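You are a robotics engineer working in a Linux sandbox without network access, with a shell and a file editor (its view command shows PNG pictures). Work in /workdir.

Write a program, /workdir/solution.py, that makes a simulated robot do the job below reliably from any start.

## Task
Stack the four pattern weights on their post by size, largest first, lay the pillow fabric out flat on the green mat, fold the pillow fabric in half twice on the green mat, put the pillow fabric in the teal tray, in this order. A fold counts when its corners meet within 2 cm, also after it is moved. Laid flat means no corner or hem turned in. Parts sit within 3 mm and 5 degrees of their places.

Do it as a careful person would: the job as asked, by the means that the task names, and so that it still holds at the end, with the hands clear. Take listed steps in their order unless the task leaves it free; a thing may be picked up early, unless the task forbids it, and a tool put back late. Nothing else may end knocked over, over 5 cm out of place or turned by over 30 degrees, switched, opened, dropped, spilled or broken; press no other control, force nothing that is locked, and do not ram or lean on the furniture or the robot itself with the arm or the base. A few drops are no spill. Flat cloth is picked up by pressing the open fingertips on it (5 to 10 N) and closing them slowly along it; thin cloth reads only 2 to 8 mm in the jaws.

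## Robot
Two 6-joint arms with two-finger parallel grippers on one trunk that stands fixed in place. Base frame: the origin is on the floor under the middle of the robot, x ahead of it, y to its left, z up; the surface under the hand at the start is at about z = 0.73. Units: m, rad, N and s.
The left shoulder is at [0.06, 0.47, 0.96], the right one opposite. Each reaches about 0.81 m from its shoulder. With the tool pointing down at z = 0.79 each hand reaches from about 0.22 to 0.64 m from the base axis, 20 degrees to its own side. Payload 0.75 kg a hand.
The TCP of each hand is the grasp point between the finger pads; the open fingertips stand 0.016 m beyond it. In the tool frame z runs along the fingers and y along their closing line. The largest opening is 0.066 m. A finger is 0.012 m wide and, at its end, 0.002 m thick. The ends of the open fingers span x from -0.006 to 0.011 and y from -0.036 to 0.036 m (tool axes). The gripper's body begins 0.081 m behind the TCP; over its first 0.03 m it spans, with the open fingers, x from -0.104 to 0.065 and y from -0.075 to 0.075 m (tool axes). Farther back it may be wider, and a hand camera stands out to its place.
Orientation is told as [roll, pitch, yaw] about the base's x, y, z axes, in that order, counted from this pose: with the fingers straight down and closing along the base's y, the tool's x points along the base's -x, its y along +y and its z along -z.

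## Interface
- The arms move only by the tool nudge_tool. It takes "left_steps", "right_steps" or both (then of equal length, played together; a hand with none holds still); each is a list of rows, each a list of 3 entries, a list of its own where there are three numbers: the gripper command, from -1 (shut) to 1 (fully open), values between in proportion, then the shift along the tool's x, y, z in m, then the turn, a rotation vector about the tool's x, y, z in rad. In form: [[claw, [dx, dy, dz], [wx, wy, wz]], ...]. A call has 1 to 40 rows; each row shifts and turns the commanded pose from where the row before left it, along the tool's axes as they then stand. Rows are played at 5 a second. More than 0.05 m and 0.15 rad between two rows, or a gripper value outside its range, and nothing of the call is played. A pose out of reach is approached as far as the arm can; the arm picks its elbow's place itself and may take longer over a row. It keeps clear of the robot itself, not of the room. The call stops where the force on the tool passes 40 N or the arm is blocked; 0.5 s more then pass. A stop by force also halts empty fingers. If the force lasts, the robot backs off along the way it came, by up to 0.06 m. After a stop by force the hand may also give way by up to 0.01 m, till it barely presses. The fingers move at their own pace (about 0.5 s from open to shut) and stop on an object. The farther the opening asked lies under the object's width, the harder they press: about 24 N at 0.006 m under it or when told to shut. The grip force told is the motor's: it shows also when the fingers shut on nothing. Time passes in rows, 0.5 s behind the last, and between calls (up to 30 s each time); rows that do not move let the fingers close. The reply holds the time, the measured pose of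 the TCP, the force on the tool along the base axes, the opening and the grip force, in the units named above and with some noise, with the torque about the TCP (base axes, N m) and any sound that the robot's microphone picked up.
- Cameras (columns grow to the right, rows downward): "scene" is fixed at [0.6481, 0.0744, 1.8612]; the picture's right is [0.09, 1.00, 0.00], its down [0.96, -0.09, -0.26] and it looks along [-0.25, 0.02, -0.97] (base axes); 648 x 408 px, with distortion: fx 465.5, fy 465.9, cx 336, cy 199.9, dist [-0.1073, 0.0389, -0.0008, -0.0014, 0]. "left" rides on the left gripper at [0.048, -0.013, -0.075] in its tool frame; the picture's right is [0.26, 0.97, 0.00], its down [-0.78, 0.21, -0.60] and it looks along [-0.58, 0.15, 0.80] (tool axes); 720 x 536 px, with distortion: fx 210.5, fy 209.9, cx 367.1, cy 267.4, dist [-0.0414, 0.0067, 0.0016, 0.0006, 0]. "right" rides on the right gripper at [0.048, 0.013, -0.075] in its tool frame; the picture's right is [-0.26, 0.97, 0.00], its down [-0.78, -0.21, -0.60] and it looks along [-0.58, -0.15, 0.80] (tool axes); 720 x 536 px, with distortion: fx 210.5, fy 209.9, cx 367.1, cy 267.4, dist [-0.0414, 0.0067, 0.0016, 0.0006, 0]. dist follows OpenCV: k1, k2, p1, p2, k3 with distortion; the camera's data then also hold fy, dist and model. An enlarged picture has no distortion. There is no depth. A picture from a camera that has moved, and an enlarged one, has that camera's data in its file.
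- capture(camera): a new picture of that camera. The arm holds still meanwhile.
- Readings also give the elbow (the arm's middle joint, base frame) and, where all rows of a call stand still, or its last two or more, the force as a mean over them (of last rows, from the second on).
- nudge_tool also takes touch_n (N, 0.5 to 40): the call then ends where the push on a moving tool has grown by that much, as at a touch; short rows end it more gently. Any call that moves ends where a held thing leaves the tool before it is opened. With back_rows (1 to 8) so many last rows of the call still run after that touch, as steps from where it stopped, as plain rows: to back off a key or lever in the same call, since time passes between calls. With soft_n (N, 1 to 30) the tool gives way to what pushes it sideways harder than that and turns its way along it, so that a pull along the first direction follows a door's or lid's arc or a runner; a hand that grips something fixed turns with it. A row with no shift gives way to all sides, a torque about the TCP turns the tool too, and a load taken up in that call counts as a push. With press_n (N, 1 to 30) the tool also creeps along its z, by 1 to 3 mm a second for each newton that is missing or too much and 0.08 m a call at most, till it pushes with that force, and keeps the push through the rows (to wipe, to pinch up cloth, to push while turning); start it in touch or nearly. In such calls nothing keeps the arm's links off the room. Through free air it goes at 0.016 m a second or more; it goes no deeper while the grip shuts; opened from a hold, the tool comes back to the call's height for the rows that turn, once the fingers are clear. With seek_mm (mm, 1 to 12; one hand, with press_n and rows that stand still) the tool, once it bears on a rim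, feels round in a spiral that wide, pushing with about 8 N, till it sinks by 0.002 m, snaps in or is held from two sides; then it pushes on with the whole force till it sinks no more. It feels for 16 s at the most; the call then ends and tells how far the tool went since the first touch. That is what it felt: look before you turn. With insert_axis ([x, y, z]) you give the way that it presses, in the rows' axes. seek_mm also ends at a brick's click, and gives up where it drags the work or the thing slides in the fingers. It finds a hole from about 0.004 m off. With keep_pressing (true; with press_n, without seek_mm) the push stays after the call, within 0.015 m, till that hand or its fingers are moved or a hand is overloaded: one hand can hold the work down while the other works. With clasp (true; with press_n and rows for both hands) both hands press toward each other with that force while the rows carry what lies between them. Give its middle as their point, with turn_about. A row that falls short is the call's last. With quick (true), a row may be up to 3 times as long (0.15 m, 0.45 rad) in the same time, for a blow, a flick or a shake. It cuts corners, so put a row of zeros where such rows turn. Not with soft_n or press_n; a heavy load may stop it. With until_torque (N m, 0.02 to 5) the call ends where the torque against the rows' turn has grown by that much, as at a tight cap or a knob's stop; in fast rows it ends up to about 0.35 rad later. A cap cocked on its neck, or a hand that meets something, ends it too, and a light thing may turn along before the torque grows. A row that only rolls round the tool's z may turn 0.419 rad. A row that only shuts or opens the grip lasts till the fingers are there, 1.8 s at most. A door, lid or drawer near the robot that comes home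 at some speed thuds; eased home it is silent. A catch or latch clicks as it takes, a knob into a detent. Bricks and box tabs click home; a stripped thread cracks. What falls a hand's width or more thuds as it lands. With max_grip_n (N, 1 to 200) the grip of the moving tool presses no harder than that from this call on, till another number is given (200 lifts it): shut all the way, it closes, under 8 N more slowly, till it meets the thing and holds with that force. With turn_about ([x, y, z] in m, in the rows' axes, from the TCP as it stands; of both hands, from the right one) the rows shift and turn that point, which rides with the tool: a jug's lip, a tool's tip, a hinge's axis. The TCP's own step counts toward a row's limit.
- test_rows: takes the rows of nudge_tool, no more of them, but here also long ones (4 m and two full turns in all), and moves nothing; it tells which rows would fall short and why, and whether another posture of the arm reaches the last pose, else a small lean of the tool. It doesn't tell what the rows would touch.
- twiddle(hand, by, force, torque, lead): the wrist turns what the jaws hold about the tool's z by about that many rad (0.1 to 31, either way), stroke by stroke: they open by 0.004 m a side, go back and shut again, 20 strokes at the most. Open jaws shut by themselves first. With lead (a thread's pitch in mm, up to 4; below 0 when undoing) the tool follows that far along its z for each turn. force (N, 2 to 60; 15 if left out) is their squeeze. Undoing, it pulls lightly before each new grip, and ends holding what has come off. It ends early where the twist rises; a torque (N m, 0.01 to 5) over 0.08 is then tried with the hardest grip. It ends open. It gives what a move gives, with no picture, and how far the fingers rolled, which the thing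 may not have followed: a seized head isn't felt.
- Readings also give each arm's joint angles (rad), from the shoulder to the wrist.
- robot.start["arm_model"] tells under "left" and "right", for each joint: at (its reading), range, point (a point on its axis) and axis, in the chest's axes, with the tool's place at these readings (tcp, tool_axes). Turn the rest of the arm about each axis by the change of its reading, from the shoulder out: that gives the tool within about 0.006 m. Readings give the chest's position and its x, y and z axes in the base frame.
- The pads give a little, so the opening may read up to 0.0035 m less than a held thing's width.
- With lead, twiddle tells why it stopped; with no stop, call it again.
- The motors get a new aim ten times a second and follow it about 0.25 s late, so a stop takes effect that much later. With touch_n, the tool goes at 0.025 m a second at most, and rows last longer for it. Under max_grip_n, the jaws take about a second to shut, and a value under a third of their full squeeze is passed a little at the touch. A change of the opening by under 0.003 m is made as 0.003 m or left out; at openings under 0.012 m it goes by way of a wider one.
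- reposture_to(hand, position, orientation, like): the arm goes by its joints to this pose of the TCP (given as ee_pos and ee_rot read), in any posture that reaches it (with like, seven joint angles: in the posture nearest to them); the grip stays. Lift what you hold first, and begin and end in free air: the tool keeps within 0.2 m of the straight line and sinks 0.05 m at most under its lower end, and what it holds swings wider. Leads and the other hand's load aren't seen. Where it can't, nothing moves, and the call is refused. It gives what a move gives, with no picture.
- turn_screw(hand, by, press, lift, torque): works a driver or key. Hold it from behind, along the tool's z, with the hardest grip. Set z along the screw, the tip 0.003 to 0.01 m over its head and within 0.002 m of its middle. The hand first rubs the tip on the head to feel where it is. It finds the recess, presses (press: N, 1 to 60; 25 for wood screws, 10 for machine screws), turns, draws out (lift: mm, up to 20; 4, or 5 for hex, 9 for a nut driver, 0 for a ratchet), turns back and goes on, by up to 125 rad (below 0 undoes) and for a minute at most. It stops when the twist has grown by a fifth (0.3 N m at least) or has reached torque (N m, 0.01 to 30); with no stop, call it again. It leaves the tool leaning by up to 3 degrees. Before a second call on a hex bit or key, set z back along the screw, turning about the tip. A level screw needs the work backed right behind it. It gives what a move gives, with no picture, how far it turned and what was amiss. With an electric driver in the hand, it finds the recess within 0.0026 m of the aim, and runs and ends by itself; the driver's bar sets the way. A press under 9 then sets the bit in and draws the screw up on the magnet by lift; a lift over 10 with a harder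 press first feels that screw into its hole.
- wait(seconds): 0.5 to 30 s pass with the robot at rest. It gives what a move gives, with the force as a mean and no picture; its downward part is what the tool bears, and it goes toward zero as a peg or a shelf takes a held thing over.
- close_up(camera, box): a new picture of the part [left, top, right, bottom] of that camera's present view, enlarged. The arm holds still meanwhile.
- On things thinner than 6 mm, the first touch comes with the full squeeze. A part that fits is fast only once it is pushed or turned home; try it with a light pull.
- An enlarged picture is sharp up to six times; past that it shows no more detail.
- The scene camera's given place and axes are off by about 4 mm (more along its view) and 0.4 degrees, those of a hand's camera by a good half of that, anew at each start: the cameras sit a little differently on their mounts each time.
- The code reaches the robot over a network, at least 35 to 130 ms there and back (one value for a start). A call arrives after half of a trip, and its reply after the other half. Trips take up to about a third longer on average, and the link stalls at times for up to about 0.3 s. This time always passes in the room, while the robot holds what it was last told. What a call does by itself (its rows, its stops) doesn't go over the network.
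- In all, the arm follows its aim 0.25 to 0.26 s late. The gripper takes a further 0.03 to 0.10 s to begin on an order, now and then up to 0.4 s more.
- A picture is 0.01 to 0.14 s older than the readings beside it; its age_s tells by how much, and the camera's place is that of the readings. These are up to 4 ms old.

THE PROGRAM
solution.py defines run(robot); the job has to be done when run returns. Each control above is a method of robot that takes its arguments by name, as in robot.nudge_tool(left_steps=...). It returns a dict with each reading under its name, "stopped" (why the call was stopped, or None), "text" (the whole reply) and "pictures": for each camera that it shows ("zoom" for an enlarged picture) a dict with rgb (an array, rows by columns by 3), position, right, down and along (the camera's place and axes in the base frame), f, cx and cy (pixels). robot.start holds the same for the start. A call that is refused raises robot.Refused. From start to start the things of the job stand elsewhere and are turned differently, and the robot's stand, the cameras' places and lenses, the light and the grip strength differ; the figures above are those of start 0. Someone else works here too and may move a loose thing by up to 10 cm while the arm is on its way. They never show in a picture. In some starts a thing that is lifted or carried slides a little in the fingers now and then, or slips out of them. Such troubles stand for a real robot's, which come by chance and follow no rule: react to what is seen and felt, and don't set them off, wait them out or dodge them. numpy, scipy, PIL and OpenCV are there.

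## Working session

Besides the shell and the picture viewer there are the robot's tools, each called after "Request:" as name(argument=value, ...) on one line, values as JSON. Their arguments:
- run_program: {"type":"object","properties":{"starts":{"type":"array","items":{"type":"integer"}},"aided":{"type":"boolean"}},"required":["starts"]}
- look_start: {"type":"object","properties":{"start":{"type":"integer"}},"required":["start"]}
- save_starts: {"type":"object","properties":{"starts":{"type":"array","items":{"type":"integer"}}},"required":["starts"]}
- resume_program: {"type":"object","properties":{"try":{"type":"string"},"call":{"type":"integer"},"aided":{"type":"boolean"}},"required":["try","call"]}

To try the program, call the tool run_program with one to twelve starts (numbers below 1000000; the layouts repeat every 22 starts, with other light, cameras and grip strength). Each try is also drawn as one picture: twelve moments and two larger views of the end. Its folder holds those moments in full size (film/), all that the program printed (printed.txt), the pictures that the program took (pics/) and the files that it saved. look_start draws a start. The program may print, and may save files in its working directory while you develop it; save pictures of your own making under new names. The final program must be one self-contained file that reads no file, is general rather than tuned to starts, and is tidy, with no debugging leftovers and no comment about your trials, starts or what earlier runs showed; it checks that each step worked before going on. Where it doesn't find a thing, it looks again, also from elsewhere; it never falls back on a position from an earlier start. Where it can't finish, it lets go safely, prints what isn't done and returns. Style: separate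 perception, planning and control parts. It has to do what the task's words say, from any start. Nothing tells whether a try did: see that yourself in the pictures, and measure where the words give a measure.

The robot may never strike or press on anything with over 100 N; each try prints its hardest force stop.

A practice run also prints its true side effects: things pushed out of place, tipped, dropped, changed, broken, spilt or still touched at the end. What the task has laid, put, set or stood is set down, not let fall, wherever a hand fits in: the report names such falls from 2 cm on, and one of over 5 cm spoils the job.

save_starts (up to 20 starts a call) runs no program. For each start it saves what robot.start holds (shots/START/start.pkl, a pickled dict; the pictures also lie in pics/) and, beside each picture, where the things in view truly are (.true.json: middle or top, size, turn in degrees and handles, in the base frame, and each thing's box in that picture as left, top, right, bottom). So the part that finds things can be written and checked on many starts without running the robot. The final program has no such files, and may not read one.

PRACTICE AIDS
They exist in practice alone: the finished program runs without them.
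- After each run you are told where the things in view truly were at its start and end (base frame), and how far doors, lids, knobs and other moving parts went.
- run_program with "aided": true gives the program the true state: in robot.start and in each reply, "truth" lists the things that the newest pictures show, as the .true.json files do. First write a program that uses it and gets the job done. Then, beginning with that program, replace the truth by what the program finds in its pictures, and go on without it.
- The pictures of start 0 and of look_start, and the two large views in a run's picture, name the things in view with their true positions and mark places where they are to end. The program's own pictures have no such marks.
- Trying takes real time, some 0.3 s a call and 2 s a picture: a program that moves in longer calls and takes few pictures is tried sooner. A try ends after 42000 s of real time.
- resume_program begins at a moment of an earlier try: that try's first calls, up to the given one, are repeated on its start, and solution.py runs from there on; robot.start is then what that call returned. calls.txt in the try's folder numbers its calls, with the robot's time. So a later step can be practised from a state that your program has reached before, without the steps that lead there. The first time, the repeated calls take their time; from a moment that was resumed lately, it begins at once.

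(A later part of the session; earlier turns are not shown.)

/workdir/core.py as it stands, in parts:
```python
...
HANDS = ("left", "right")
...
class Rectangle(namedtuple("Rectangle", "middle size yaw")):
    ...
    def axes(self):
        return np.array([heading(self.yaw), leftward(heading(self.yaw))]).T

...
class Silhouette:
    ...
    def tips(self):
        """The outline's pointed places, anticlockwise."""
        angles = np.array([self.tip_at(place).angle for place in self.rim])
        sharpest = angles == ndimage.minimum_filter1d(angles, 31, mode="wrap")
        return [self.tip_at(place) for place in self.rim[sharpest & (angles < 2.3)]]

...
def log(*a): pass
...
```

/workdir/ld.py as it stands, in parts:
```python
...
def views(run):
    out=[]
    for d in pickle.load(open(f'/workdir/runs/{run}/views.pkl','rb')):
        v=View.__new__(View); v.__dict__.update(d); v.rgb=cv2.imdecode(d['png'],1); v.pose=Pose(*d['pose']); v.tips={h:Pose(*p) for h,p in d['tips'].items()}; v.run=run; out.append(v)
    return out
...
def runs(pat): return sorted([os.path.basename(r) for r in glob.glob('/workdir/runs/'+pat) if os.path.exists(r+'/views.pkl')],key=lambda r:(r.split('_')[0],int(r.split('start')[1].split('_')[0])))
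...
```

View /workdir/tmp/a.png

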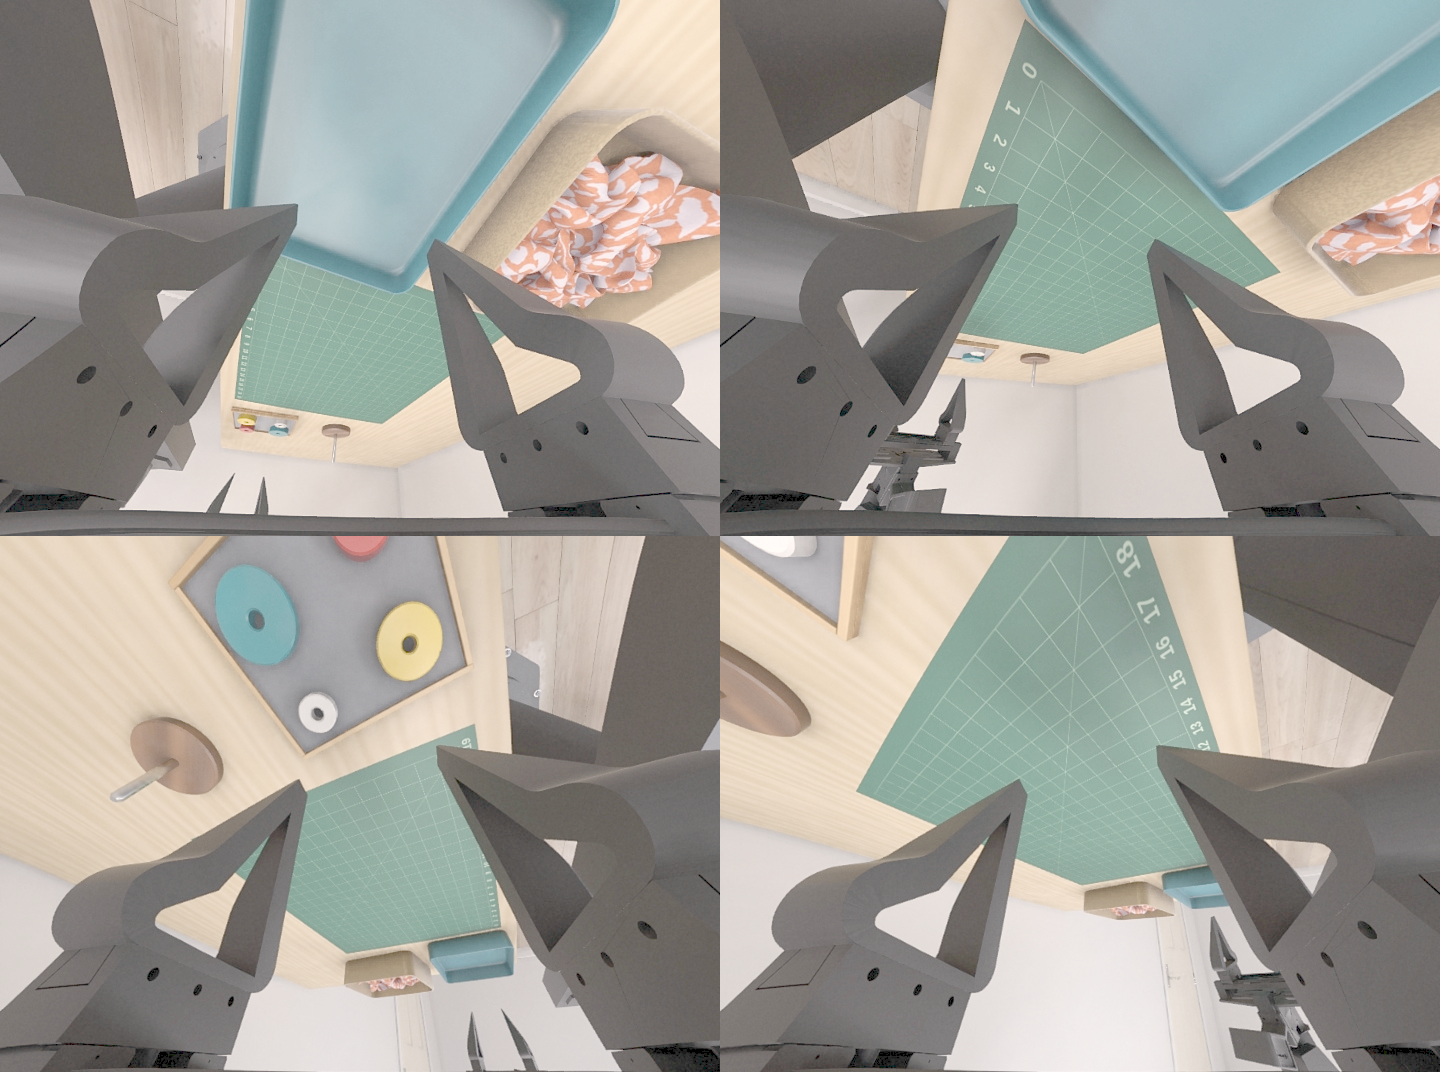

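```bash
cd /workdir; python3 tmp/rel.py 154,155,156 200:231 205:216 208:306 203:147 | cut -c1-230; cat > tmp/tilt.py <<'EOF'
import sys,re; sys.path.insert(0,'/workdir')
from ld import *
for r in runs('156_*'):
    L=open(f'runs/{r}/log.txt').read().splitlines(); num=lambda l:int(l[1:].split()[0]); V=views(r)
    for e in [num(x) for x in L if 'NOTE end' in x and 'ends' not in x]:
        sh=[v for v in V if e<v.n<e+8 and v.hand][:3]
        print(r,[[v.tips[h].axes[:,2].round(2).tolist() for h in HANDS] for v in sh[:2]],sh[0].tips['right'].point.round(3))
EOF
python3 tmp/tilt.py
```

```text
154 |91 |249 |r || h[-62, 19] 3[-55, 46] 0[-63, 19] | 3[-98, 36] 0[-82, 18] | 3[  6,  0] 0[-30, 17] |] 3[  6,  0] 0[-25, 13]
154 |92 |244 |r || h[-61, 20] 3[-60, 23] 0[-57, 33] | 3[-76, 19] 0[-83, 27] | 3[-21, 15] 0[-34, 12] |] 3[-15, 11] 0[-33, 11]
154 |92 |541 |r || h[-60, 19] 3[-53, 41] 0[-61, 15] | 3[-52, 47] 0[-69, 31] | 3[-13,  8] 0[-28, 21] |] 3[-13,  7] 0[-19, 13]
154 |92 |926 |l || h[-59, 18] 3[-51, 41] 0[-59, 15] | 3[-49, 41] 0[-70, 41] | 3[ -7,  3] 0[-24, 20] |] 3[ -7,  1] 0[-19, 13]
154 |93 |389 |l || h[-68, 21] 3[-57, 46] 0[-68, 19] | 3[-52, 55] 0[-78, 35] | 3[ -2,  1] 0[-25, 17] |] 3[ -1,  1] 0[-20, 11]
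154 |93 |1249 |l || h[-59, 15] 3[-49, 42] 0[-61, 13] | 3[-46, 41] 0[-69, 36] | 3[-22,  0] 0[-47, 29] |] 3[-13, -2] 0[-13,  3]
154 |94 |263 |r || h[-59, 12] 3[-50, 41] 0[-61, 11] | 3[-49, 53] 0[-66, 27] | 3[  6, -1] 0[-17, 14] |] 3[  7, -1] 0[-12, 10]
154 |95 |261 |r || h[-54, 19] 3[-51, 31] 0[-152, 29] | 3[-85, 15] 0[-157, 14] | 3[-10, 11] 0[-157, 16] |] 3[ -3,  5] 0[-155, 17]
154 |96 |307 |r || h[-55, 20] 3[-58, 26] 0[-58, 20] | 3[-74, 42] 0[-75, 33] | 3[-17,  9] 0[-29, 12] |] 3[-13,  5] 0[-22,  7]
154 |96 |982 |l || h[-60, 19] 3[-48, 49] 0[-59, 26] | 3[-47, 53] 0[-79, 35] | 3[-11,  2] 0[-31, 15] |] 3[-10,  2] 0[-25, 12]
154 |98 |886 |l || h[-67, -1] 3[-53, 32] 0[-65, -1] | 3[-76, 39] 0[-91,  6] | 3[-78, 35] 0[-95,  5] |] 3[-77, 40] 0[-94, 11]
154 |99 |266 |r || h[-59, 19] 3[-55, 30] 0[-58, 22] | 3[-85, 18] 0[-84, 11] | 3[ -7,  9] 0[-28, 14] |] 3[ -5,  1] 0[-17,  5]
154 |168 |232 |r || h[-56, 20] 3[-49, 49] 0[-58, 18] | 3[-103, 39] 0[-107, 41] | 3[-117,  9] 0[-122,  3] |] 3[-117,  9] 0[-121,  4]
154 |168 |497 |l || h[-63, 21] 3[-59, 35] 0[-63, 26] | 3[-76, 42] 0[-77, 27] | 3[ -5, 11] 0[-26,  9] |] 3[  1,  2] 0[-23,  7]
154 |171 |1173 |r || h[-60, 18] 3[-50, 47] 0[-57, 33] | 3[-48, 49] 0[-66, 46] | 3[-17,  4] 0[-26, 17] |] 3[-17,  1] 0[-24,  9]
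154 |174 |233 |r || h[-59, 22] 3[-49, 51] 0[-62, 19] | 3[-46, 63] 0[-78, 20] | 3[  3,  2] 0[-32, 21] |] 3[  4,  2] 0[-19, 15]
154 |174 |528 |r || h[-54,  7] 3[-48, 32] 0[-56,  5] | 3[-57, 37] 0[-79, 11] | 3[-15,  7] 0[-48,  9] |] 3[-13,  7] 0[-37, 12]
155 |178 |167 |r || h[-61, 20] 3[-54, 50] 0[-63, 17] | 3[-53, 63] 0[-64, 25] | 3[  2,  1] 0[-54,  7] |] 3[  2,  1] 0[-53,  8]
155 |180 |218 |l || h[-60, 18] 3[-49, 43] 0[-54, 38] | 3[-46, 52] 0[-55, 55] | 3[  1,  0] 0[ -8,  5] |] 3[  3,  0] 0[ -7,  4]
155 |181 |282 |r || h[-58, 20] 3[-53, 44] 0[-58, 18] | 3[-30, 51] 0[-52, 38] | 3[ -0, 10] 0[-15, 17] |] 3[ -1, 10] 0[ -9, 14]
155 |186 |222 |r || h[-57, 20] 3[-46, 47] 0[-54, 30] | 3[-80, 11] 0[-87, 10] | 3[-81, 17] 0[-88,  8] |] 3[-80, 17] 0[-87,  7]
155 |188 |194 |r || h[-56, 20] 3[-47, 46] 0[-57, 17] | 3[-43, 49] 0[-68, 30] | 3[ -1,  1] 0[-18, 19] |] 3[ -1,  1] 0[-12, 13]
155 |189 |148 |r || h[-58, 17] 3[-50, 44] 0[-59, 15] | 3[-57, 48] 0[-78, 19] | 3[ -8,  2] 0[-21, 13] |] 3[ -8,  2] 0[-19,  8]
155 |190 |182 |r || h[-56, 18] 3[-44, 44] 0[-57, 16] | 3[-42, 45] 0[-68, 28] | 3[ -8,  3] 0[-39, 25] |] 3[ -7,  3] 0[-14, 10]
156 |200 |231 |r || h[-50, 20] 3[-48, 38] 0[-98, 17] | 3[-80,  3] 0[-100, 19] | 3[-80,  3] 0[-100, 18] |] 3[-80,  4] 0[-100, 18]
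156 |201 |214 |r || h[-63, 18] 3[-66, 18] 0[-151, 14] | 3[-73, 28] 0[-151, 13] | 3[-31, 18] 0[-151, 11] |] 3[-17, 14] 0[-151, 12]
156 |203 |147 |r || h[-53, 17] 3[-42, 45] 0[-54, 16] | 3[-54, 44] 0[-75, 30] | 3[ -3,  4] 0[-29, 24] |] 3[ -3,  3] 0[-19, 12]
156 |204 |294 |r || h[-58, 13] 3[-53, 35] 0[-58, 20] | 3[-24, 40] 0[-51, 43] | 3[  4,  3] 0[ -4, 18] |] 3[  6,  1] 0[  0, 10]
156 |205 |216 |r || h[-50, 19] 3[-48, 30] 0[-51, 27] | 3[-57, 38] 0[-74, 34] | 3[-16, 18] 0[-22, 33] |] 3[ -1, 15] 0[ -6, 11]
156 |207 |154 |r || h[-51, 19] 3[-51, 39] 0[-60, 15] | 3[-69, 44] 0[-95,  6] | 3[ -9,  7] 0[-31, 16] |] 3[ -8,  5] 0[-24,  8]
156 |208 |306 |r || h[-54, 18] 3[-48, 46] 0[-55, 14] | 3[-61, 45] 0[-68, 23] | 3[-19, 15] 0[-39, 20] |] 3[-18,  8] 0[-28, 11]
156 |209 |205 |r || h[-50, 19] 3[-39, 44] 0[-50, 17] | 3[-10, 19] 0[-35, 21] | 3[ -6,  3] 0[-27, 20] |] 3[ -5,  2] 0[-25, 19]
156 |209 |360 |l || h[-59, 21] 3[-55, 47] 0[-62, 19] | 3[-51, 41] 0[-72, 30] | 3[ -6,  5] 0[-37, 24] |] 3[ -7,  3] 0[-23, 16]
156 |210 |203 |r || h[-53, 19] 3[-44, 45] 0[-55, 16] | 3[-78, 50] 0[-67, 24] | 3[ 13,  3] 0[-20, 19] |] 3[ 13,  3] 0[-14, 13]
156 |211 |157 |r || h[-56, 21] 3[-47, 50] 0[-59, 20] | 3[-57, 49] 0[-75, 33] | 3[ -5,  3] 0[-27, 20] |] 3[ -6,  3] 0[-20, 13]
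156_start200 [[[-0.27, -0.3, -0.92], [-0.28, 0.42, -0.86]], [[-0.01, -0.28, -0.96], [-0.03, 0.42, -0.91]]] [ 0.465 -0.048  0.751]
156_start201 [[[-0.26, -0.32, -0.91], [-0.3, 0.41, -0.86]], [[-0.27, -0.3, -0.91], [-0.31, 0.4, -0.86]]] [ 0.447 -0.02   0.749]
156_start203 [[[-0.29, -0.29, -0.91], [-0.27, 0.43, -0.86]], [[-0.02, -0.28, -0.96], [-0.02, 0.43, -0.9]]] [ 0.452 -0.047  0.748]
156_start204 [[[-0.3, -0.28, -0.91], [-0.25, 0.44, -0.86]], [[-0.31, -0.27, -0.91], [-0.25, 0.44, -0.86]]] [ 0.441 -0.069  0.751]
156_start205 [[[-0.29, -0.34, -0.9], [-0.23, 0.44, -0.86]], [[-0.04, -0.28, -0.96], [0.02, 0.43, -0.9]]] [ 0.441 -0.072  0.75 ]
156_start207 [[[-0.29, -0.28, -0.91], [-0.26, 0.44, -0.86]], [[-0.02, -0.28, -0.96], [-0.0, 0.42, -0.91]]] [ 0.456 -0.056  0.75 ]
156_start208 [[[-0.27, -0.36, -0.89], [-0.23, 0.54, -0.81]], [[-0.01, -0.28, -0.96], [-0.03, 0.42, -0.91]]] [ 0.481 -0.052  0.749]
156_start209 [[[-0.28, -0.3, -0.91], [-0.28, 0.42, -0.86]], [[-0.01, -0.28, -0.96], [-0.02, 0.42, -0.91]]] [ 0.459 -0.054  0.75 ]
156_start209 [[[-0.29, -0.29, -0.91], [-0.27, 0.43, -0.86]], [[-0.3, -0.27, -0.91], [-0.27, 0.43, -0.86]]] [ 0.453 -0.062  0.751]
156_start210 [[[-0.29, -0.41, -0.86], [-0.26, 0.44, -0.86]], [[-0.02, -0.28, -0.96], [0.0, 0.42, -0.91]]] [ 0.468 -0.054  0.75 ]
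156_start211 [[[-0.15, -0.4, -0.9], [-0.22, 0.46, -0.86]], [[-0.28, -0.39, -0.88], [-0.21, 0.46, -0.86]]] [ 0.454 -0.08   0.752]
```

View /workdir/tmp/a.png

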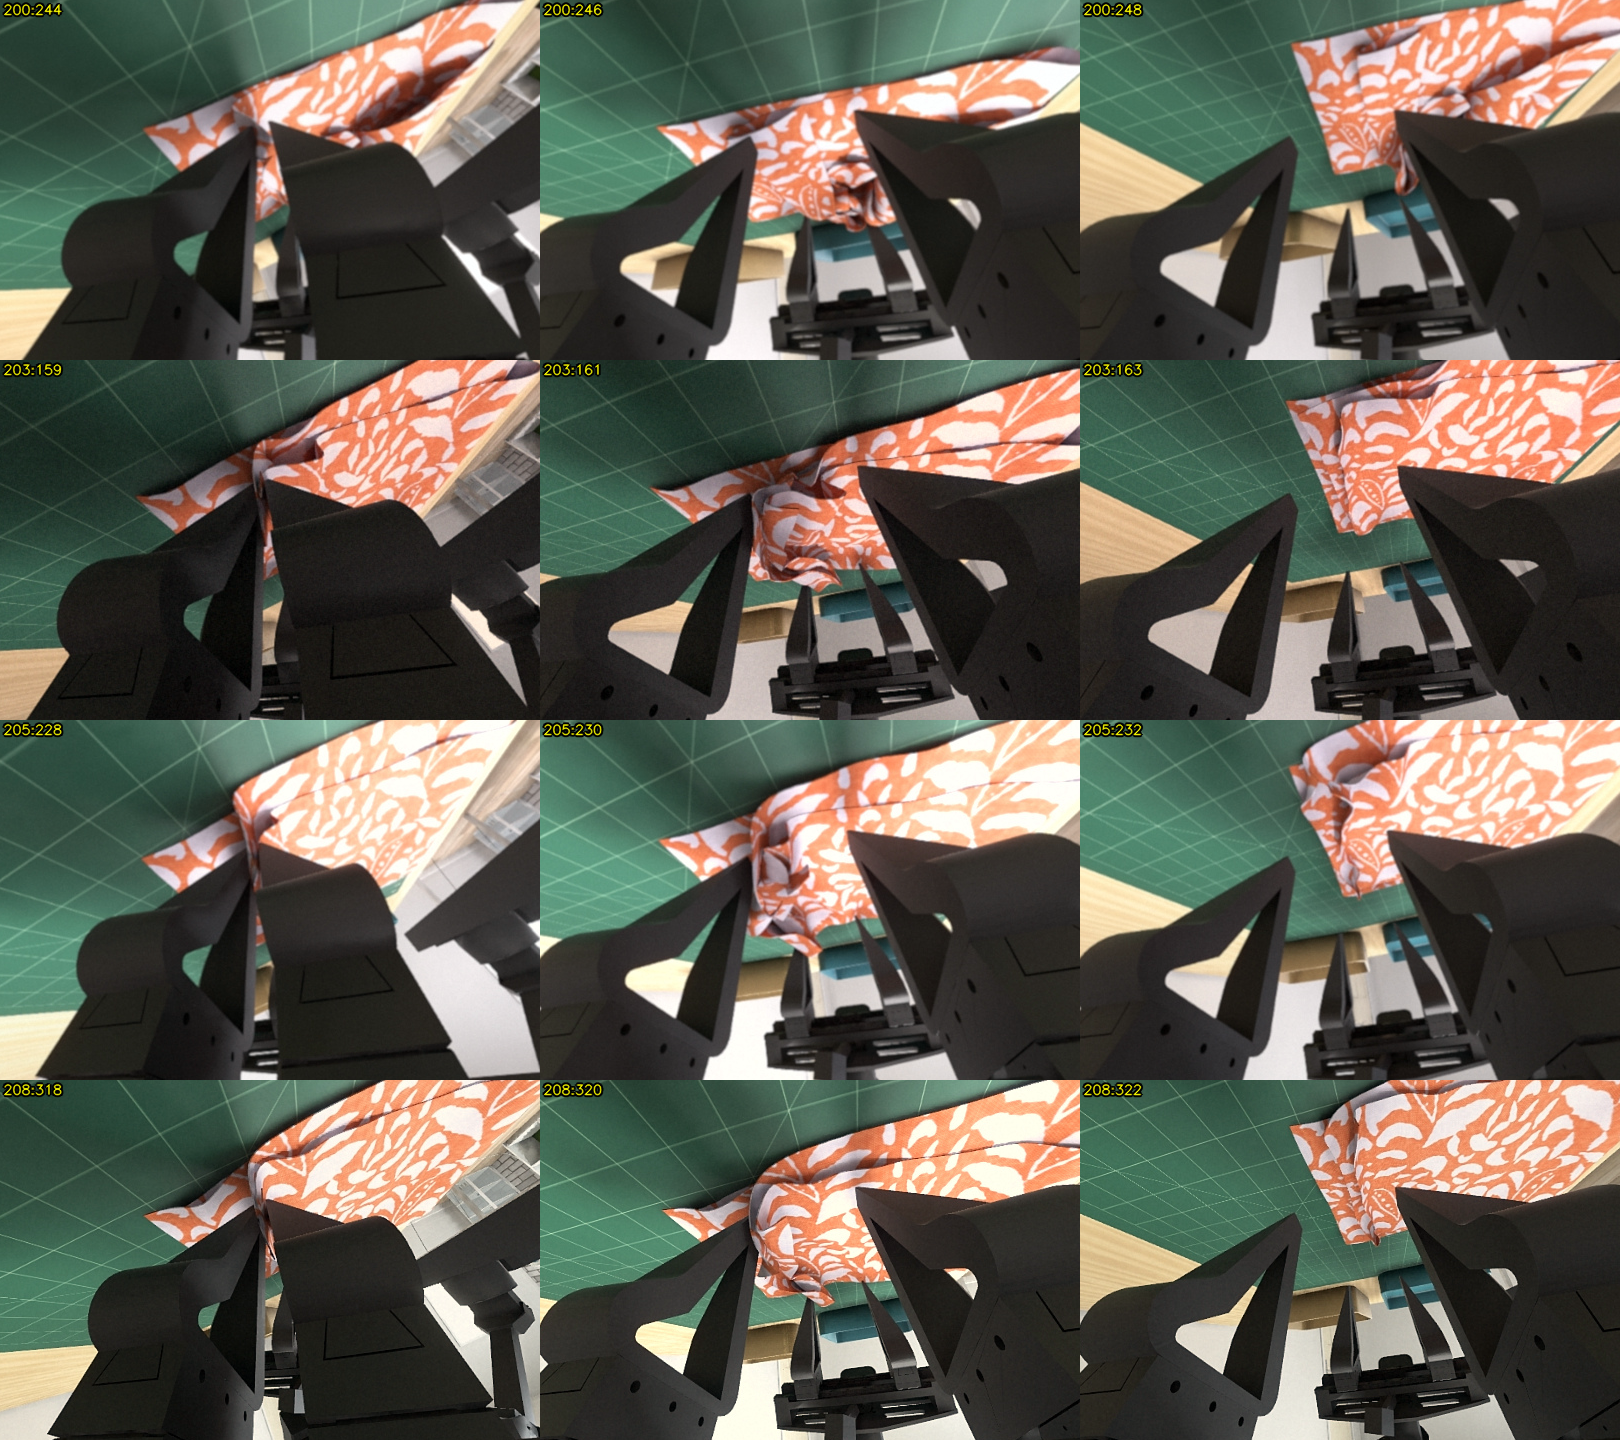

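```bash
cd /workdir; ls -lt e*.py | awk '{print $5,$6,$7,$8,$9}' | tr '\n' ';'; grep -il -E "lay.?over|reverse" e*.py tmp/src_*/* 2>/dev/null | head -20; ls tmp | grep src_; for f in $(ls -t e*.py | head -40); do echo "## $f: $(grep -E '^def ' $f | cut -c5-40 | tr '\n' ' ')"; done
```

```text
1966 Jan 3 00:46 e39.py;360 Jan 2 22:24 e80.py;695 Jan 2 21:48 e74.py;598 Jan 2 03:30 e38.py;898 Jan 2 03:03 e76.py;1085 Jan 2 02:45 e75.py;1389 Jan 2 02:18 e73.py;1482 Jan 2 00:18 e72.py;841 Jan 1 22:11 e71.py;732 Jan 1 21:34 e70.py;1619 Jan 1 21:31 e69.py;1012 Jan 1 21:19 e68.py;477 Jan 1 20:58 e67.py;5974 Jan 1 20:50 e64.py;851 Jan 1 20:45 e66.py;1241 Jan 1 20:38 e65.py;2031 Jan 1 20:09 e61.py;4245 Jan 1 20:06 e63.py;2689 Jan 1 19:53 e62.py;2303 Jan 1 19:45 e60.py;1829 Jan 1 19:35 e59.py;2705 Jan 1 18:57 e58.py;1785 Jan 1 18:49 e57.py;1767 Jan 1 18:40 e56.py;2059 Jan 1 17:57 e55.py;1127 Jan 1 17:41 e54.py;1645 Jan 1 17:28 e53.py;1680 Jan 1 15:25 e52.py;1034 Jan 1 14:57 e51.py;745 Jan 1 12:54 e48.py;1022 Jan 1 12:34 e50.py;865 Jan 1 12:29 e49.py;475 Jan 1 12:12 e47.py;350 Jan 1 12:08 e46.py;1988 Jan 1 11:40 e45.py;1396 Jan 1 11:12 e44.py;1036 Jan 1 10:25 e43.py;901 Jan 1 10:11 e42.py;1429 Jan 1 09:37 e41.py;2772 Jan 1 09:16 e40.py;1244 Jan 1 08:08 e37.py;4247 Jan 1 07:36 e36.py;2100 Jan 1 06:58 e35.py;1016 Jan 1 06:39 e34.py;1945 Jan 1 06:14 e32.py;802 Jan 1 05:53 e33.py;1076 Jan 1 05:36 e31.py;1117 Jan 1 05:23 e30.py;1510 Jan 1 05:05 e29.py;2987 Jan 1 04:11 e28.py;1194 Jan 1 03:01 e27.py;519 Jan 1 02:54 e25.py;1726 Jan 1 02:32 e26.py;1023 Jan 1 01:53 e23.py;2531 Jan 1 01:43 e24.py;900 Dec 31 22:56 e22.py;4051 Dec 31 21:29 e21.py;4101 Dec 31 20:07 e20.py;2961 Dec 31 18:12 e19.py;357 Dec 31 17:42 e18.py;1841 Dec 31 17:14 e17.py;848 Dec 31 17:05 e16.py;1013 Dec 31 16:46 e15.py;1681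 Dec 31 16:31 e14.py;2586 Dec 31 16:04 e13.py;2812 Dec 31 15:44 e12.py;2759 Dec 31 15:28 e11.py;4649 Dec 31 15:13 e10.py;2116 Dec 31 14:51 e9.py;1315 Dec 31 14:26 e8.py;563 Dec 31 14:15 e7.py;1966 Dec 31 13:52 e6.py;3337 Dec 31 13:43 e5.py;1631 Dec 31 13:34 e4.py;699 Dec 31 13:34 ed.py;1463 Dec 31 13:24 e3.py;831 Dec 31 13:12 e2.py;1293 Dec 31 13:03 e1.py;e19.py
tmp/src_024/80_fold.py
tmp/src_025/80_fold.py
tmp/src_026/80_fold.py
tmp/src_147/80_fold.py
tmp/src_149/80_fold.py
tmp/src_150/75_fabric.py
tmp/src_150/80_fold.py
tmp/src_151/75_fabric.py
tmp/src_151/80_fold.py
tmp/src_152/75_fabric.py
tmp/src_152/80_fold.py
tmp/src_153/75_fabric.py
tmp/src_153/80_fold.py
tmp/src_154/75_fabric.py
tmp/src_154/80_fold.py
tmp/src_155/75_fabric.py
tmp/src_155/80_fold.py
src_014
src_018
src_023
src_024
src_025
src_026
src_027
src_028b
src_036
src_042
src_047
src_060
src_080
src_092
src_095
src_119
src_133
src_141
src_147
src_149
src_150
src_151
src_152
src_153
src_154
src_155
## e39.py: rel(side,order): main(robot): 
## e80.py: main(robot): 
## e74.py: s1(rig,table,seen): seen,KEEP['side' s5(rig,table,seen): take_packet(rig, main(robot): 
## e38.py: main(robot): 
## e76.py: main(robot): 
## e75.py: main(robot): 
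## e73.py: main(robot): 
## e72.py: main(robot): 
## e71.py: main(robot): 
## e70.py: zoom(rig,h): rig.hand_view(h,rig.tip main(robot): 
## e69.py: tr(rig,tag): main(robot): 
## e68.py: tr(rig,tag): main(robot): 
## e67.py: s1(rig,table,seen): seen,KEEP['side' main(robot): 
## e64.py: shot(rig,tag,hs='',top=False): first(rig,table,seen): turn_strip(rig,table,seen): settings(): carry_over(rig,table,seen): release(rig,table,seen): turn_packet(rig,table,seen): tray_it(rig,table,seen): put_in_tray main(robot): 
## e66.py: main(robot): 
## e65.py: main(robot): 
## e61.py: shot(rig,tag,h='right',top=False): main(robot): 
## e63.py: shot(rig,tag,hs='',top=False): fold_over(rig,table,seen,n): main(robot): 
## e62.py: shot(rig,tag,hs='',top=False): main(robot): 
## e60.py: shot(rig,tag,h='left',top=False): main(robot): 
## e59.py: near(c): return above(np.array([c-0. shot(rig,h,tag,c): jaw_pose(lower,d,lean,opening,side=1 main(robot): 
## e58.py: shot(rig,tag,pic=True): first(rig,table): jaw_pose(lower,yaw,lean,opening,side main(robot): 
## e57.py: shot(rig,tag,hand='right'): first(rig,table): main(robot): 
## e56.py: snap(rig): rig.scene_view(above(np.a main(robot): 
## e55.py: look(rig,tag): main(robot): second(rig,table,seen): 
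## e54.py: look(rig,tag): rig.scene_view(above( main(robot): 
## e53.py: peek(rig,h,tag=''): main(robot): 
## e52.py: shake(rig,way,n): main(robot): 
## e51.py: rub(rig,table,seen,index,push,start, main(robot): 
## e48.py: tug(rig,table,w,push,ix,iy,lift,d): main(robot): 
## e50.py: tug(rig,table,w,push,ia,ib,lift,d,p2 main(robot): 
## e49.py: nip(rig,table,h,corner,depth,push,w, main(robot): 
## e47.py: main(robot): 
## e46.py: main(robot): 
## e45.py: slide(rig,table,h,hold,way,gap,by,pu main(robot): 
## e44.py: rad(rig): main(robot): 
## e43.py: main(robot): 
## e42.py: main(robot): 
## e41.py: TC3(): return 1000*np.array(Spy.trut main(robot): 
## e40.py: both(rig): [rig.hand_view(h) for h i rigid(grips,yaw0,stations,shrink=0.9 squeeze(rig,table,corners,depth,push main(robot): 
```

```bash
cd /workdir; cat e63.py; echo ------; cat e19.py; echo -----; cat e55.py; echo ----; cat e59.py
```

```text
def shot(rig,tag,hs='',top=False):
    for h in HANDS:
        if h[0] in hs and V.get('pics',1): rig.hand_view(h)
    if top: rig.scene_view(above(np.array([[.27,-.2],[.6,.2]])))
    C=TC3(); log('NOTE',tag,*[ss(C[a]-C[b]) for a,b in KEEP['rel']],'o%.1f,%.1f'%tuple(1000*rig.opening(h) for h in HANDS),*(['g%.1f,%.1f'%tuple(rig.reading[h+'_gripper_force'] for h in HANDS)] if tag in ('U','up') else []))
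def fold_over(rig,table,seen,n):
    Q=dict(w=0.052,out=0.006,tilt=0.04,lean=(0.1,0.5)[n],inset=((0.012,0.012),(0.018,0.014))[n],push=8.,follow=1,back=(0.03,0.0)[n],top=(0.14,0.19)[n],short=0.05,z=0.025,plough=0.07,zp=0.02); Q.update(V.get('F%d'%(n+1),{}))
    if KEEP.get('stage')!=n:
        C=seen.hem(-1); a=unit(C['left'].place-C['right'].place); u=-leftward(a); w=Q['w']; lean=Q['lean']; I=dict(zip(HANDS,Q['inset'])); T=TC()
        near=lambda p,k=1: np.argsort(length(T-p))[:k]
        if n==0: KEEP['rel']=[(near(C[h].place)[0],near(seen.hem(1)[h].place)[0]) for h in HANDS]
        else:
            k=np.argsort(T[:,0]); z=TC3()[:,2]; mv=sorted(k[:2],key=lambda i:z[i]); st=sorted(k[2:],key=lambda i:z[i]); KEEP['rel']=[(st[1],st[0]),(mv[1],st[0]),(mv[0],st[0])]
        G={}; AX={h:hand_axes(-SIDE[h]*a,lean) for h in HANDS}
        for h in HANDS:
            edge=seen.nearest(C[h].place-SIDE[h]*(I[h]+0.004)*a-0.005*u); edge=edge+((C[h].place-edge)@a-SIDE[h]*I[h])*a
            G[h]=Pose(above(edge+(w/2-Q['out'])*u,0.002+0.001*n+0.004*np.sin(lean)),turn(-Q['tilt']*np.r_[a,0])@AX[h])
        travel(rig,G,w); press_down(rig,G,Q['push']); shot(rig,'set','lr')
        rig.move({h:shifted(rig.goal(h),Q['follow']*w/2*u) for h in HANDS},speed=0.016,jaws=dict(zip(HANDS,Q.get('grip',(0.002,0.002))))); P0={h:G[h].point[:2]+Q['follow']*w/2*u for h in HANDS}
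        rig.move({h:Pose(above(P0[h]+0.012*u,0.03),AX[h]) for h in HANDS},speed=0.06,rest=1); shot(rig,'U','lr')
        if V.get('stop')==n+0.5: return
        mid=(P0['left']+P0['right'])/2; R={h:0.99*(P0[h]-mid) for h in HANDS}
        rig.move({h:Pose(above(mid+R[h]+Q['back']*u,Q['top']),AX[h]) for h in HANDS},speed=0.1,rest=2); lower=look_at_fabric(rig,table)
        F={h:lower.tip_toward(u+SIDE[h]*a).place for h in HANDS}; a2=unit(F['left']-F['right']); u2=-leftward(a2); S=turn((bearing(a2)-bearing(a))*UP); R={h:S[:2,:2]@R[h] for h in HANDS}
        end=np.mean([F[h]-SIDE[h]*I[h]*a2-R[h] for h in (HANDS if n==0 else ['right'])],axis=0)-Q['short']*u2; shot(rig,'up')
        rig.move({h:[Pose(above(end+R[h]-d*u2,z),S@AX[h]) for d,z in ((0.06,0.75*Q['top']),(0.005,0.07),(0,0.04))] for h in HANDS},speed=0.08,rest=1); shot(rig,'down','lr')
        KEEP.update(stage=n,u=u2,end={h:end+R[h] for h in HANDS}); log('NOTE at',Spy.n)
    u=KEEP['u']; end=KEEP['end']; z=Q['z']
    for d,z,o,pic in Q.get('rel',[(0,z,0,''),(-0.032,z,0.066,'lr'),(Q['plough']-0.032,Q['zp'],0.066,'lr')]):
        rig.move({h:Pose(above(end[h]+d*u,z),rig.goal(h).axes) for h in HANDS},speed=0.04,jaws=dict.fromkeys(HANDS,o) if o else None); shot(rig,'%d,%d'%(1000*d,1000*z),pic)
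    lift_off(rig,HANDS); seen=look_afresh(rig,table); shot(rig,'F%d'%(n+1)); KEEP['stage']=n+0.5; log('NOTE at',Spy.n)
    return seen
def main(robot):
    rig,table=resumed(robot); log('NOTE',str(V).replace("'",'').replace(' ','')); seen=None
    if KEEP.get('stage',-1)<=0:
        if 'stage' not in KEEP: seen=look_at_fabric(rig,table); gaps()
        seen=fold_over(rig,table,seen,0)
        if V.get('stop',9)<=1: return
    if KEEP['stage']==0.5:
        lying=(seen or look_at_fabric(rig,table)).box; paths={h:[] for h in HANDS}
        for share,h in product(np.linspace(0,1,12),HANDS):
            stage=Rectangle((1-share)*lying.middle+share*np.array([0.485,0.0]),None,(1-share)*lying.yaw-share*V.get('turn',1.6)); place=stage.place((0.0,SIDE[h]*(0.14+0.003*share)))
            pose,_=hand_pose(rig.arms[h],above(place,0.002),heading(stage.yaw+0.75-0.75*SIDE[h]),table.obstacles,STROKING_JAWS,lean=0.3*rig.arms[h].outward(place)); paths[h].append(raised(pose,0.005*length(pose.axes[2,:2])))
        swivel(rig,paths); seen=look_afresh(rig,table); two('SW'); KEEP['stage']=0.7; log('NOTE at',Spy.n)
    fold_over(rig,table,seen or (KEEP['stage']<1 and look_at_fabric(rig,table)),1); cg('END')
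------
STARTS=[0,1,2,3,4,5,8,7,10,13,16,18]
def pour(rig,table,seen,inset):
    bite=0.034; drop=FABRIC_SIZE[1]-bite; reach=FABRIC_SIZE[1]/2-bite; h='left'
    ahead,across=seen.box.axes.T; c=seen.corners()[2].place
    grip=scoop(rig,table,h,seen.nearest(c-inset*ahead),-across,bite); F={h:facing_of(grip)}; inset=(c-grip.point[:2])@ahead
    p=np.array([grip.point[0]-0.01,c[1]-0.01])
    carry(rig,table,F,[{h:above(p-0.05*across,0.25)},{h:above(p,drop+0.05)}],rest=3)
    carry(rig,table,F,[{h:above(p-s*across,z)} for s,z in ((0,drop+0.015),(0.09,drop-0.06),(0.25,reach+0.04),(0.25,reach+0.015))],0.15,rest=1)
    near=p-0.04*across+inset*ahead
    corner=sight_corner(rig,h,near,across+ahead); other=sight_corner(rig,h,near-0.155*ahead,across-ahead); KEEP['before']=TC(); cg('free')
    swing=bearing(corner-other)-bearing(ahead); way=heading(bearing(across)+swing); F={h:heading(bearing(F[h])+swing)}
    log('NOTE',f'inset {inset:.3f} swing {swing:.2f}')
    lay_over(rig,table,F,{h:corner+inset*unit(other-corner)-bite*way},way,reach); return way
def repair(rig,table,groups):
    for _ in range(2):
        done=True
        for top,low in groups:
            C=TC(); miss=C[low].mean(0)-C[top]; mid=np.array(Spy.truth['pillow fabric']['centre'][:2])
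            if 0.009<length(miss)<0.045:
                slide(rig,table,C[top]+0.018*np.sign(mid-C[top]),miss); done=False; log('NOTE slid',(1000*miss).round().tolist())
        if done: return
        park(rig); look_at_fabric(rig,table); cg('rep'); log('NOTE moved',(1000*length(TC()-C)).round().tolist())
def main(robot):
    global SCOOPED,FABRIC_GRIP,PREFER
    rig=Rig(robot); table=Table(calibrate(rig)); v=variant(rig,STARTS); SCOOPED=v%2; FABRIC_GRIP=[0.002,0.0016][v//6]; PREFER=HANDS[v%3==0]
    park(rig); survey(rig,table); tried=[]; n=v//2
    while Spy.t<560:
        try:
            seen=spread_out(rig,table,tried); log('NOTE FLAT'); C=TC(); o=np.argsort(C[:,0]); tops=sorted(o[:2],key=lambda k:C[k,1]); lows=sorted(o[2:],key=lambda k:C[k,1])
            fold_lengthwise(rig,table,seen); park(rig); seen=look_at_fabric(rig,table); cg('F1'); log('NOTE moved',(1000*length(TC()-KEEP['before'])[lows]).round().tolist())
            repair(rig,table,[(t,[l]) for t,l in zip(tops,lows)]); seen=look_at_fabric(rig,table)
            if length(TC()[tops]-TC()[lows]).max()>0.03: raise Mishap('fold 1')
            n+=1; log('NOTE',['flip','pour'][n%2])
            way=[fold_across,pour][n%2](rig,table,seen,[0.05,0.07][n//2%2]); park(rig); seen=look_at_fabric(rig,table); cg('F2')
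            Z=np.argsort(np.array(Spy.truth['pillow fabric']['own_corners'])[:,2]); repair(rig,table,[(Z[3],Z[:3])]); seen=look_at_fabric(rig,table)
            put_in_tray(rig,table,seen,way); park(rig); look_at_fabric(rig,table); cg('TRAY')
        except Mishap as e:
            log('NOTE MISHAP',e); held=[h for h in HANDS if rig.jaws[h]<0.005]
            if held: set_down(rig,table,plan_spot(table),held)
-----
def look(rig,tag):
    rig.scene_view(above(np.array([[.45,0],[.46,.01]]))); C=TC3(); D=length(C[:,None]-C[None])
    if D.max()>200:
        j=np.argsort(D[0])[1]; k,l=[i for i in (1,2,3) if i!=j]; log('NOTE',tag,f'0-{j}',ss(C[0]-C[j]),f'{k}-{l}',ss(C[k]-C[l]),'z%d'%(C[:,2].min()-730))
    else: cg(tag)
def main(robot):
    rig,table=resumed(robot); P.update(V.get('P',{})); log('NOTE',str(V).replace("'",'').replace(' ','')); seen=look_at_fabric(rig,table); gaps(); log('NOTE',ss(TC3()[:,:2]))
    ends=np.array([c.place for c in seen.corners()])[np.array([(2,3),(0,1)])].mean(1)
    grips={h:plan_crease(rig.arms[h],table,seen,ends[::int(SIDE[h])],SINGLE_PLEAT,Hold(V.get('in',0.03),0.0,0.0)) for h in HANDS}
    F1=Fold(SINGLE_PLEAT,np.array([0.155,0.435])); way=V.get('way',-1); goal=Rectangle(np.array([0.33 if way<0 else 0.5,V.get('y',0.02)]),None,0.0)
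    travel(rig,grips,PLEAT_WIDTH); grips=take_pleats(rig,centre_on_crease(rig,grips),SINGLE_PLEAT,np.zeros(2))
    up,down=plan_trail(grips,F1,goal,way); rig.move(up,speed=0.12,rest=2); look(rig,'up')
    rig.move(down,speed=0.12,rest=2); look(rig,'down')
    unscoop(rig,HANDS,way*goal.axes[:,0],0.03); seen=look_afresh(rig,table); look(rig,'F1'); log('NOTE at',Spy.n)
    second(rig,table,seen)
def second(rig,table,seen):
    h='left'; ahead=seen.box.axes[:,0]
    pose,cost=plan_pinch(rig.arms[h],table,seen.box.place((V.get('dx',0.),0)),ahead,FULL_OPENING,0.0); log('NOTE cost',round(cost,2),pose.axes[:,2].round(2))
    grips={h:pose}; travel(rig,grips,FULL_OPENING); grips=take_pleats(rig,centre_on_crease(rig,grips),DOUBLE_PLEAT,0.004*ahead); g=grips[h]
    rig.move({h:raised(g,0.24)},speed=0.12,rest=3); look(rig,'up'); rig.hand_view('right')
    drop,drag=0.2,0.1; end=np.array([g.point[0],0.21])
    rig.move({h:[Pose(above(end-[0,s],z),g.axes) for s,z in ((drop+drag,0.24),(drop+drag,drop),(drop+drag-0.07,drop-0.02),(drag+0.02,0.08),(drag-0.03,0.02),(0,0.008))]},speed=0.12,rest=2); look(rig,'down')
    unscoop(rig,[h],np.array([0,1.]),0.03); look_afresh(rig,table); look(rig,'F2')
----
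def near(c): return above(np.array([c-0.05,c+0.05]))
def shot(rig,h,tag,c):
    rig.hand_view(h); C=TC3(); mv=KEEP['mv']; o=1000*np.r_[KEEP['off'][:2]-c,-.73]
    log('NOTE',tag,ss(C[mv[0]]+o),ss(C[mv[1]]+o),'o%.1f'%(1000*rig.opening(h)))
def jaw_pose(lower,d,lean,opening,side=1):
    axes=hand_axes(side*leftward(d),lean,d); n=axes[:,1]*np.sign(axes[2,1])
    return Pose(lower+opening/2*n,axes)
def main(robot):
    rig,table=resumed(robot); log('NOTE',str(V).replace("'",'').replace(' ','')); h='right'
    seen=look_at_fabric(rig,table); KEEP['mv']=mv=sorted(np.argsort(TC()[:,1])[:2]); a,u=seen.box.axes.T; w=-a
    Q=TC()[mv]; c=(Q@u).max()*u+(Q@w).min()*w
    wide,narrow=V.get('ruck',(0.066,0.042)); out=V.get('out',0.004)
    pose,cost=plan_pinch(rig.arms[h],table,c+V.get('inset',0.006)*u+(wide/2-out)*w,u,wide,0.0); log('NOTE cost',round(cost,2))
    travel(rig,{h:pose},wide); press_down(rig,{h:pose},V.get('push',7.0)); shot(rig,h,'down',c)
    rig.move({h:shifted(rig.goal(h),(wide-narrow)/2*w)},speed=0.01,jaws={h:narrow}); shot(rig,h,'ruck',c)
    lift_off(rig,[h]); shot(rig,h,'off',c)
    spot=c+(wide-out-narrow/2)*w+V.get('deep',0.016)*u; lean=V.get('lean',0.85)
    B=lambda back,z: jaw_pose(above(spot-back*u,z),u,lean,V.get('open',0.05),V.get('side',1))
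    rig.move({h:B(0.03,0.06)},speed=0.15,jaws={h:V.get('open',0.05)}); rig.move({h:B(0.035,0.005)},speed=0.1,rest=1); where(rig,h); shot(rig,h,'ready',c); log('NOTE at',Spy.n)
    rig.steer(h,B(0.0,0.003),0.04); where(rig,h); shot(rig,h,'in',c)
    g=rig.goal(h); n=g.axes[:,1]*np.sign(g.axes[2,1]); rig.move({h:Pose(g.point-(V.get('open',0.05)/2-0.003)*n,g.axes)},speed=0.025,jaws={h:0.0015},rest=3); shot(rig,h,'shut',c)
    rig.move({h:raised(rig.goal(h),0.04)},speed=0.06,rest=1); shot(rig,h,'up',c); rig.scene_view(near(c)); log('NOTE at',Spy.n)
```

```bash
cd /workdir; python3 tmp/k2.py 149 150 151 152 153 154 155 | awk -F'|' '$3+0>0' | sed -E 's/ +/ /g; s/low-up//g; s/hems.*\| BAD/BAD/; s/hems.*//' ; nproc; tail -n 400 runs/154_start93/log.txt | grep -E "^\[" | awk 'NR%80==1' | cut -c1-24; grep -E "^\[" runs/154_start93/log.txt | awk 'NR%150==1' | cut -c1-22 | tr '\n' ' '
```

```text
151 | 57 | 1 | 401 | n2 z 1 f1 z 1 side 2 ->  [ -1,-12] z 1, 1 | n3 z 1 f0 z 3 side -5 ->  [-28, 39] z 0, 1 | BAD
151 | 58 | 1 | 470 | n1 z 3 f2 z 5 side -1 ->  [ -2, 15] z 1, 5 | n0 z 1 f3 z17 side -8 ->  [-17,-13] z12,17 | BAD
151 | 58 | 2 | 761 | n1 z 2 f2 z 2 side -3 ->  [ -6, 10] z 1, 3 | n0 z 1 f3 z19 side -8 ->  [ -0,-23] z 7,20 | BAD
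151 | 59 | 1 | 563 | n1 z 6 f2 z 1 side -2 ->  [ -2, 13] z 1, 1 | n0 z 1 f3 z 8 side 1 ->  [-11,-10] z 1, 6 | 
151 | 60 | 1 | 529 | n2 z 3 f1 z 1 side 2 ->  [ 2, -6] z 1, 2 | n3 z 2 f0 z 9 side -9 ->  [-11, 9] z 1,10 | 
151 | 61 | 1 | 411 | n1 z11 f2 z 4 side -3 ->  [ -9, 5] z 1, 9 | n0 z 1 f3 z 1 side -6 ->  [ -3,-15] z 2, 1 | 
151 | 62 | 1 | 512 | n2 z 1 f1 z 1 side 0 ->  [ -1,-10] z 1, 1 | n3 z 7 f0 z 8 side -1 ->  [ 4, 22] z 1, 7 | BAD
151 | 63 | 1 | 402 | n2 z 2 f1 z 1 side -3 ->  [ -2, -7] z 1, 1 | n3 z 1 f0 z 7 side -1 ->  [ 3, 9] z 1, 7 | 
151 | 64 | 1 | 525 | n1 z 8 f2 z 2 side -0 ->  [ -8, 13] z 1, 2 | n0 z 5 f3 z16 side-13 ->  [ -6,-18] z 4,19 | BAD
151 | 65 | 1 | 1052 | n3 z 1 f0 z 1 side -2 ->  [-12, 27] z 6, 1 | n2 z 1 f1 z13 side-13 ->  [ -2,-15] z 1,13 | BAD
154 | 92 | 1 | 511 | n2 z 1 f1 z 1 side -3 ->  [ -5, -8] z 3, 4 | n3 z 2 f0 z 2 side 1 ->  [-15, 28] z 1, 1 | BAD
154 | 92 | 2 | 896 | n3 z10 f0 z 1 side -8 ->  [ 4, 9] z 1, 1 | n2 z 4 f1 z 2 side -7 ->  [ -0,-12] z 1, 4 | 
154 | 93 | 1 | 1216 | n3 z 2 f0 z 7 side -8 ->  [ 0, 8] z 4, 7 | n2 z 1 f1 z13 side -5 ->  [ -5,-14] z 2,13 | 
154 | 96 | 1 | 952 | n1 z11 f2 z 1 side -4 ->  [ -1, 7] z 1, 1 | n0 z 2 f3 z22 side-11 ->  [ -1,-23] z 3,23 | BAD
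154 | 98 | 1 | 421 | n0 z 1 f3 z 1 side -6 ->  [ -6,-11] z 7, 1 | n1 z 1 f2 z 1 side 4 ->  [ -2, 9] z 1, 2 | 
154 | 98 | 2 | 853 | n3 z 1 f0 z 3 side -4 ->  [-22, 29] z 1,14 | n2 z 1 f1 z16 side -9 ->  [ -3,-12] z 5,16 | BAD
154 | 168 | 1 | 467 | n1 z 5 f2 z 1 side -3 ->  [ -3, 5] z 1, 1 | n0 z 6 f3 z 1 side -4 ->  [ -5, -4] z 1, 5 | 
154 | 174 | 1 | 498 | n2 z 1 f1 z 1 side 1 ->  [ -8,-15] z 1, 1 | n3 z 1 f0 z 6 side 1 ->  [-23, 28] z 1,16 | BAD
2
[854 1302s 2948r] post [
[994 1537s 3582r]    fab
[1072 1643s 3863r]    le
[1151 1761s 4131r] teal 
[1211 1856s 4261r]    le
[3 4s 3r]    left [0.1 [178 237s 463r]    fab [415 632s 1537r] NOTE  [650 990s 2292r]    fa [791 1204s 2768r]    r [999 1541s 3597r]    r [1147 1755s 4123r]     [1275 1956s 4464r]     
```

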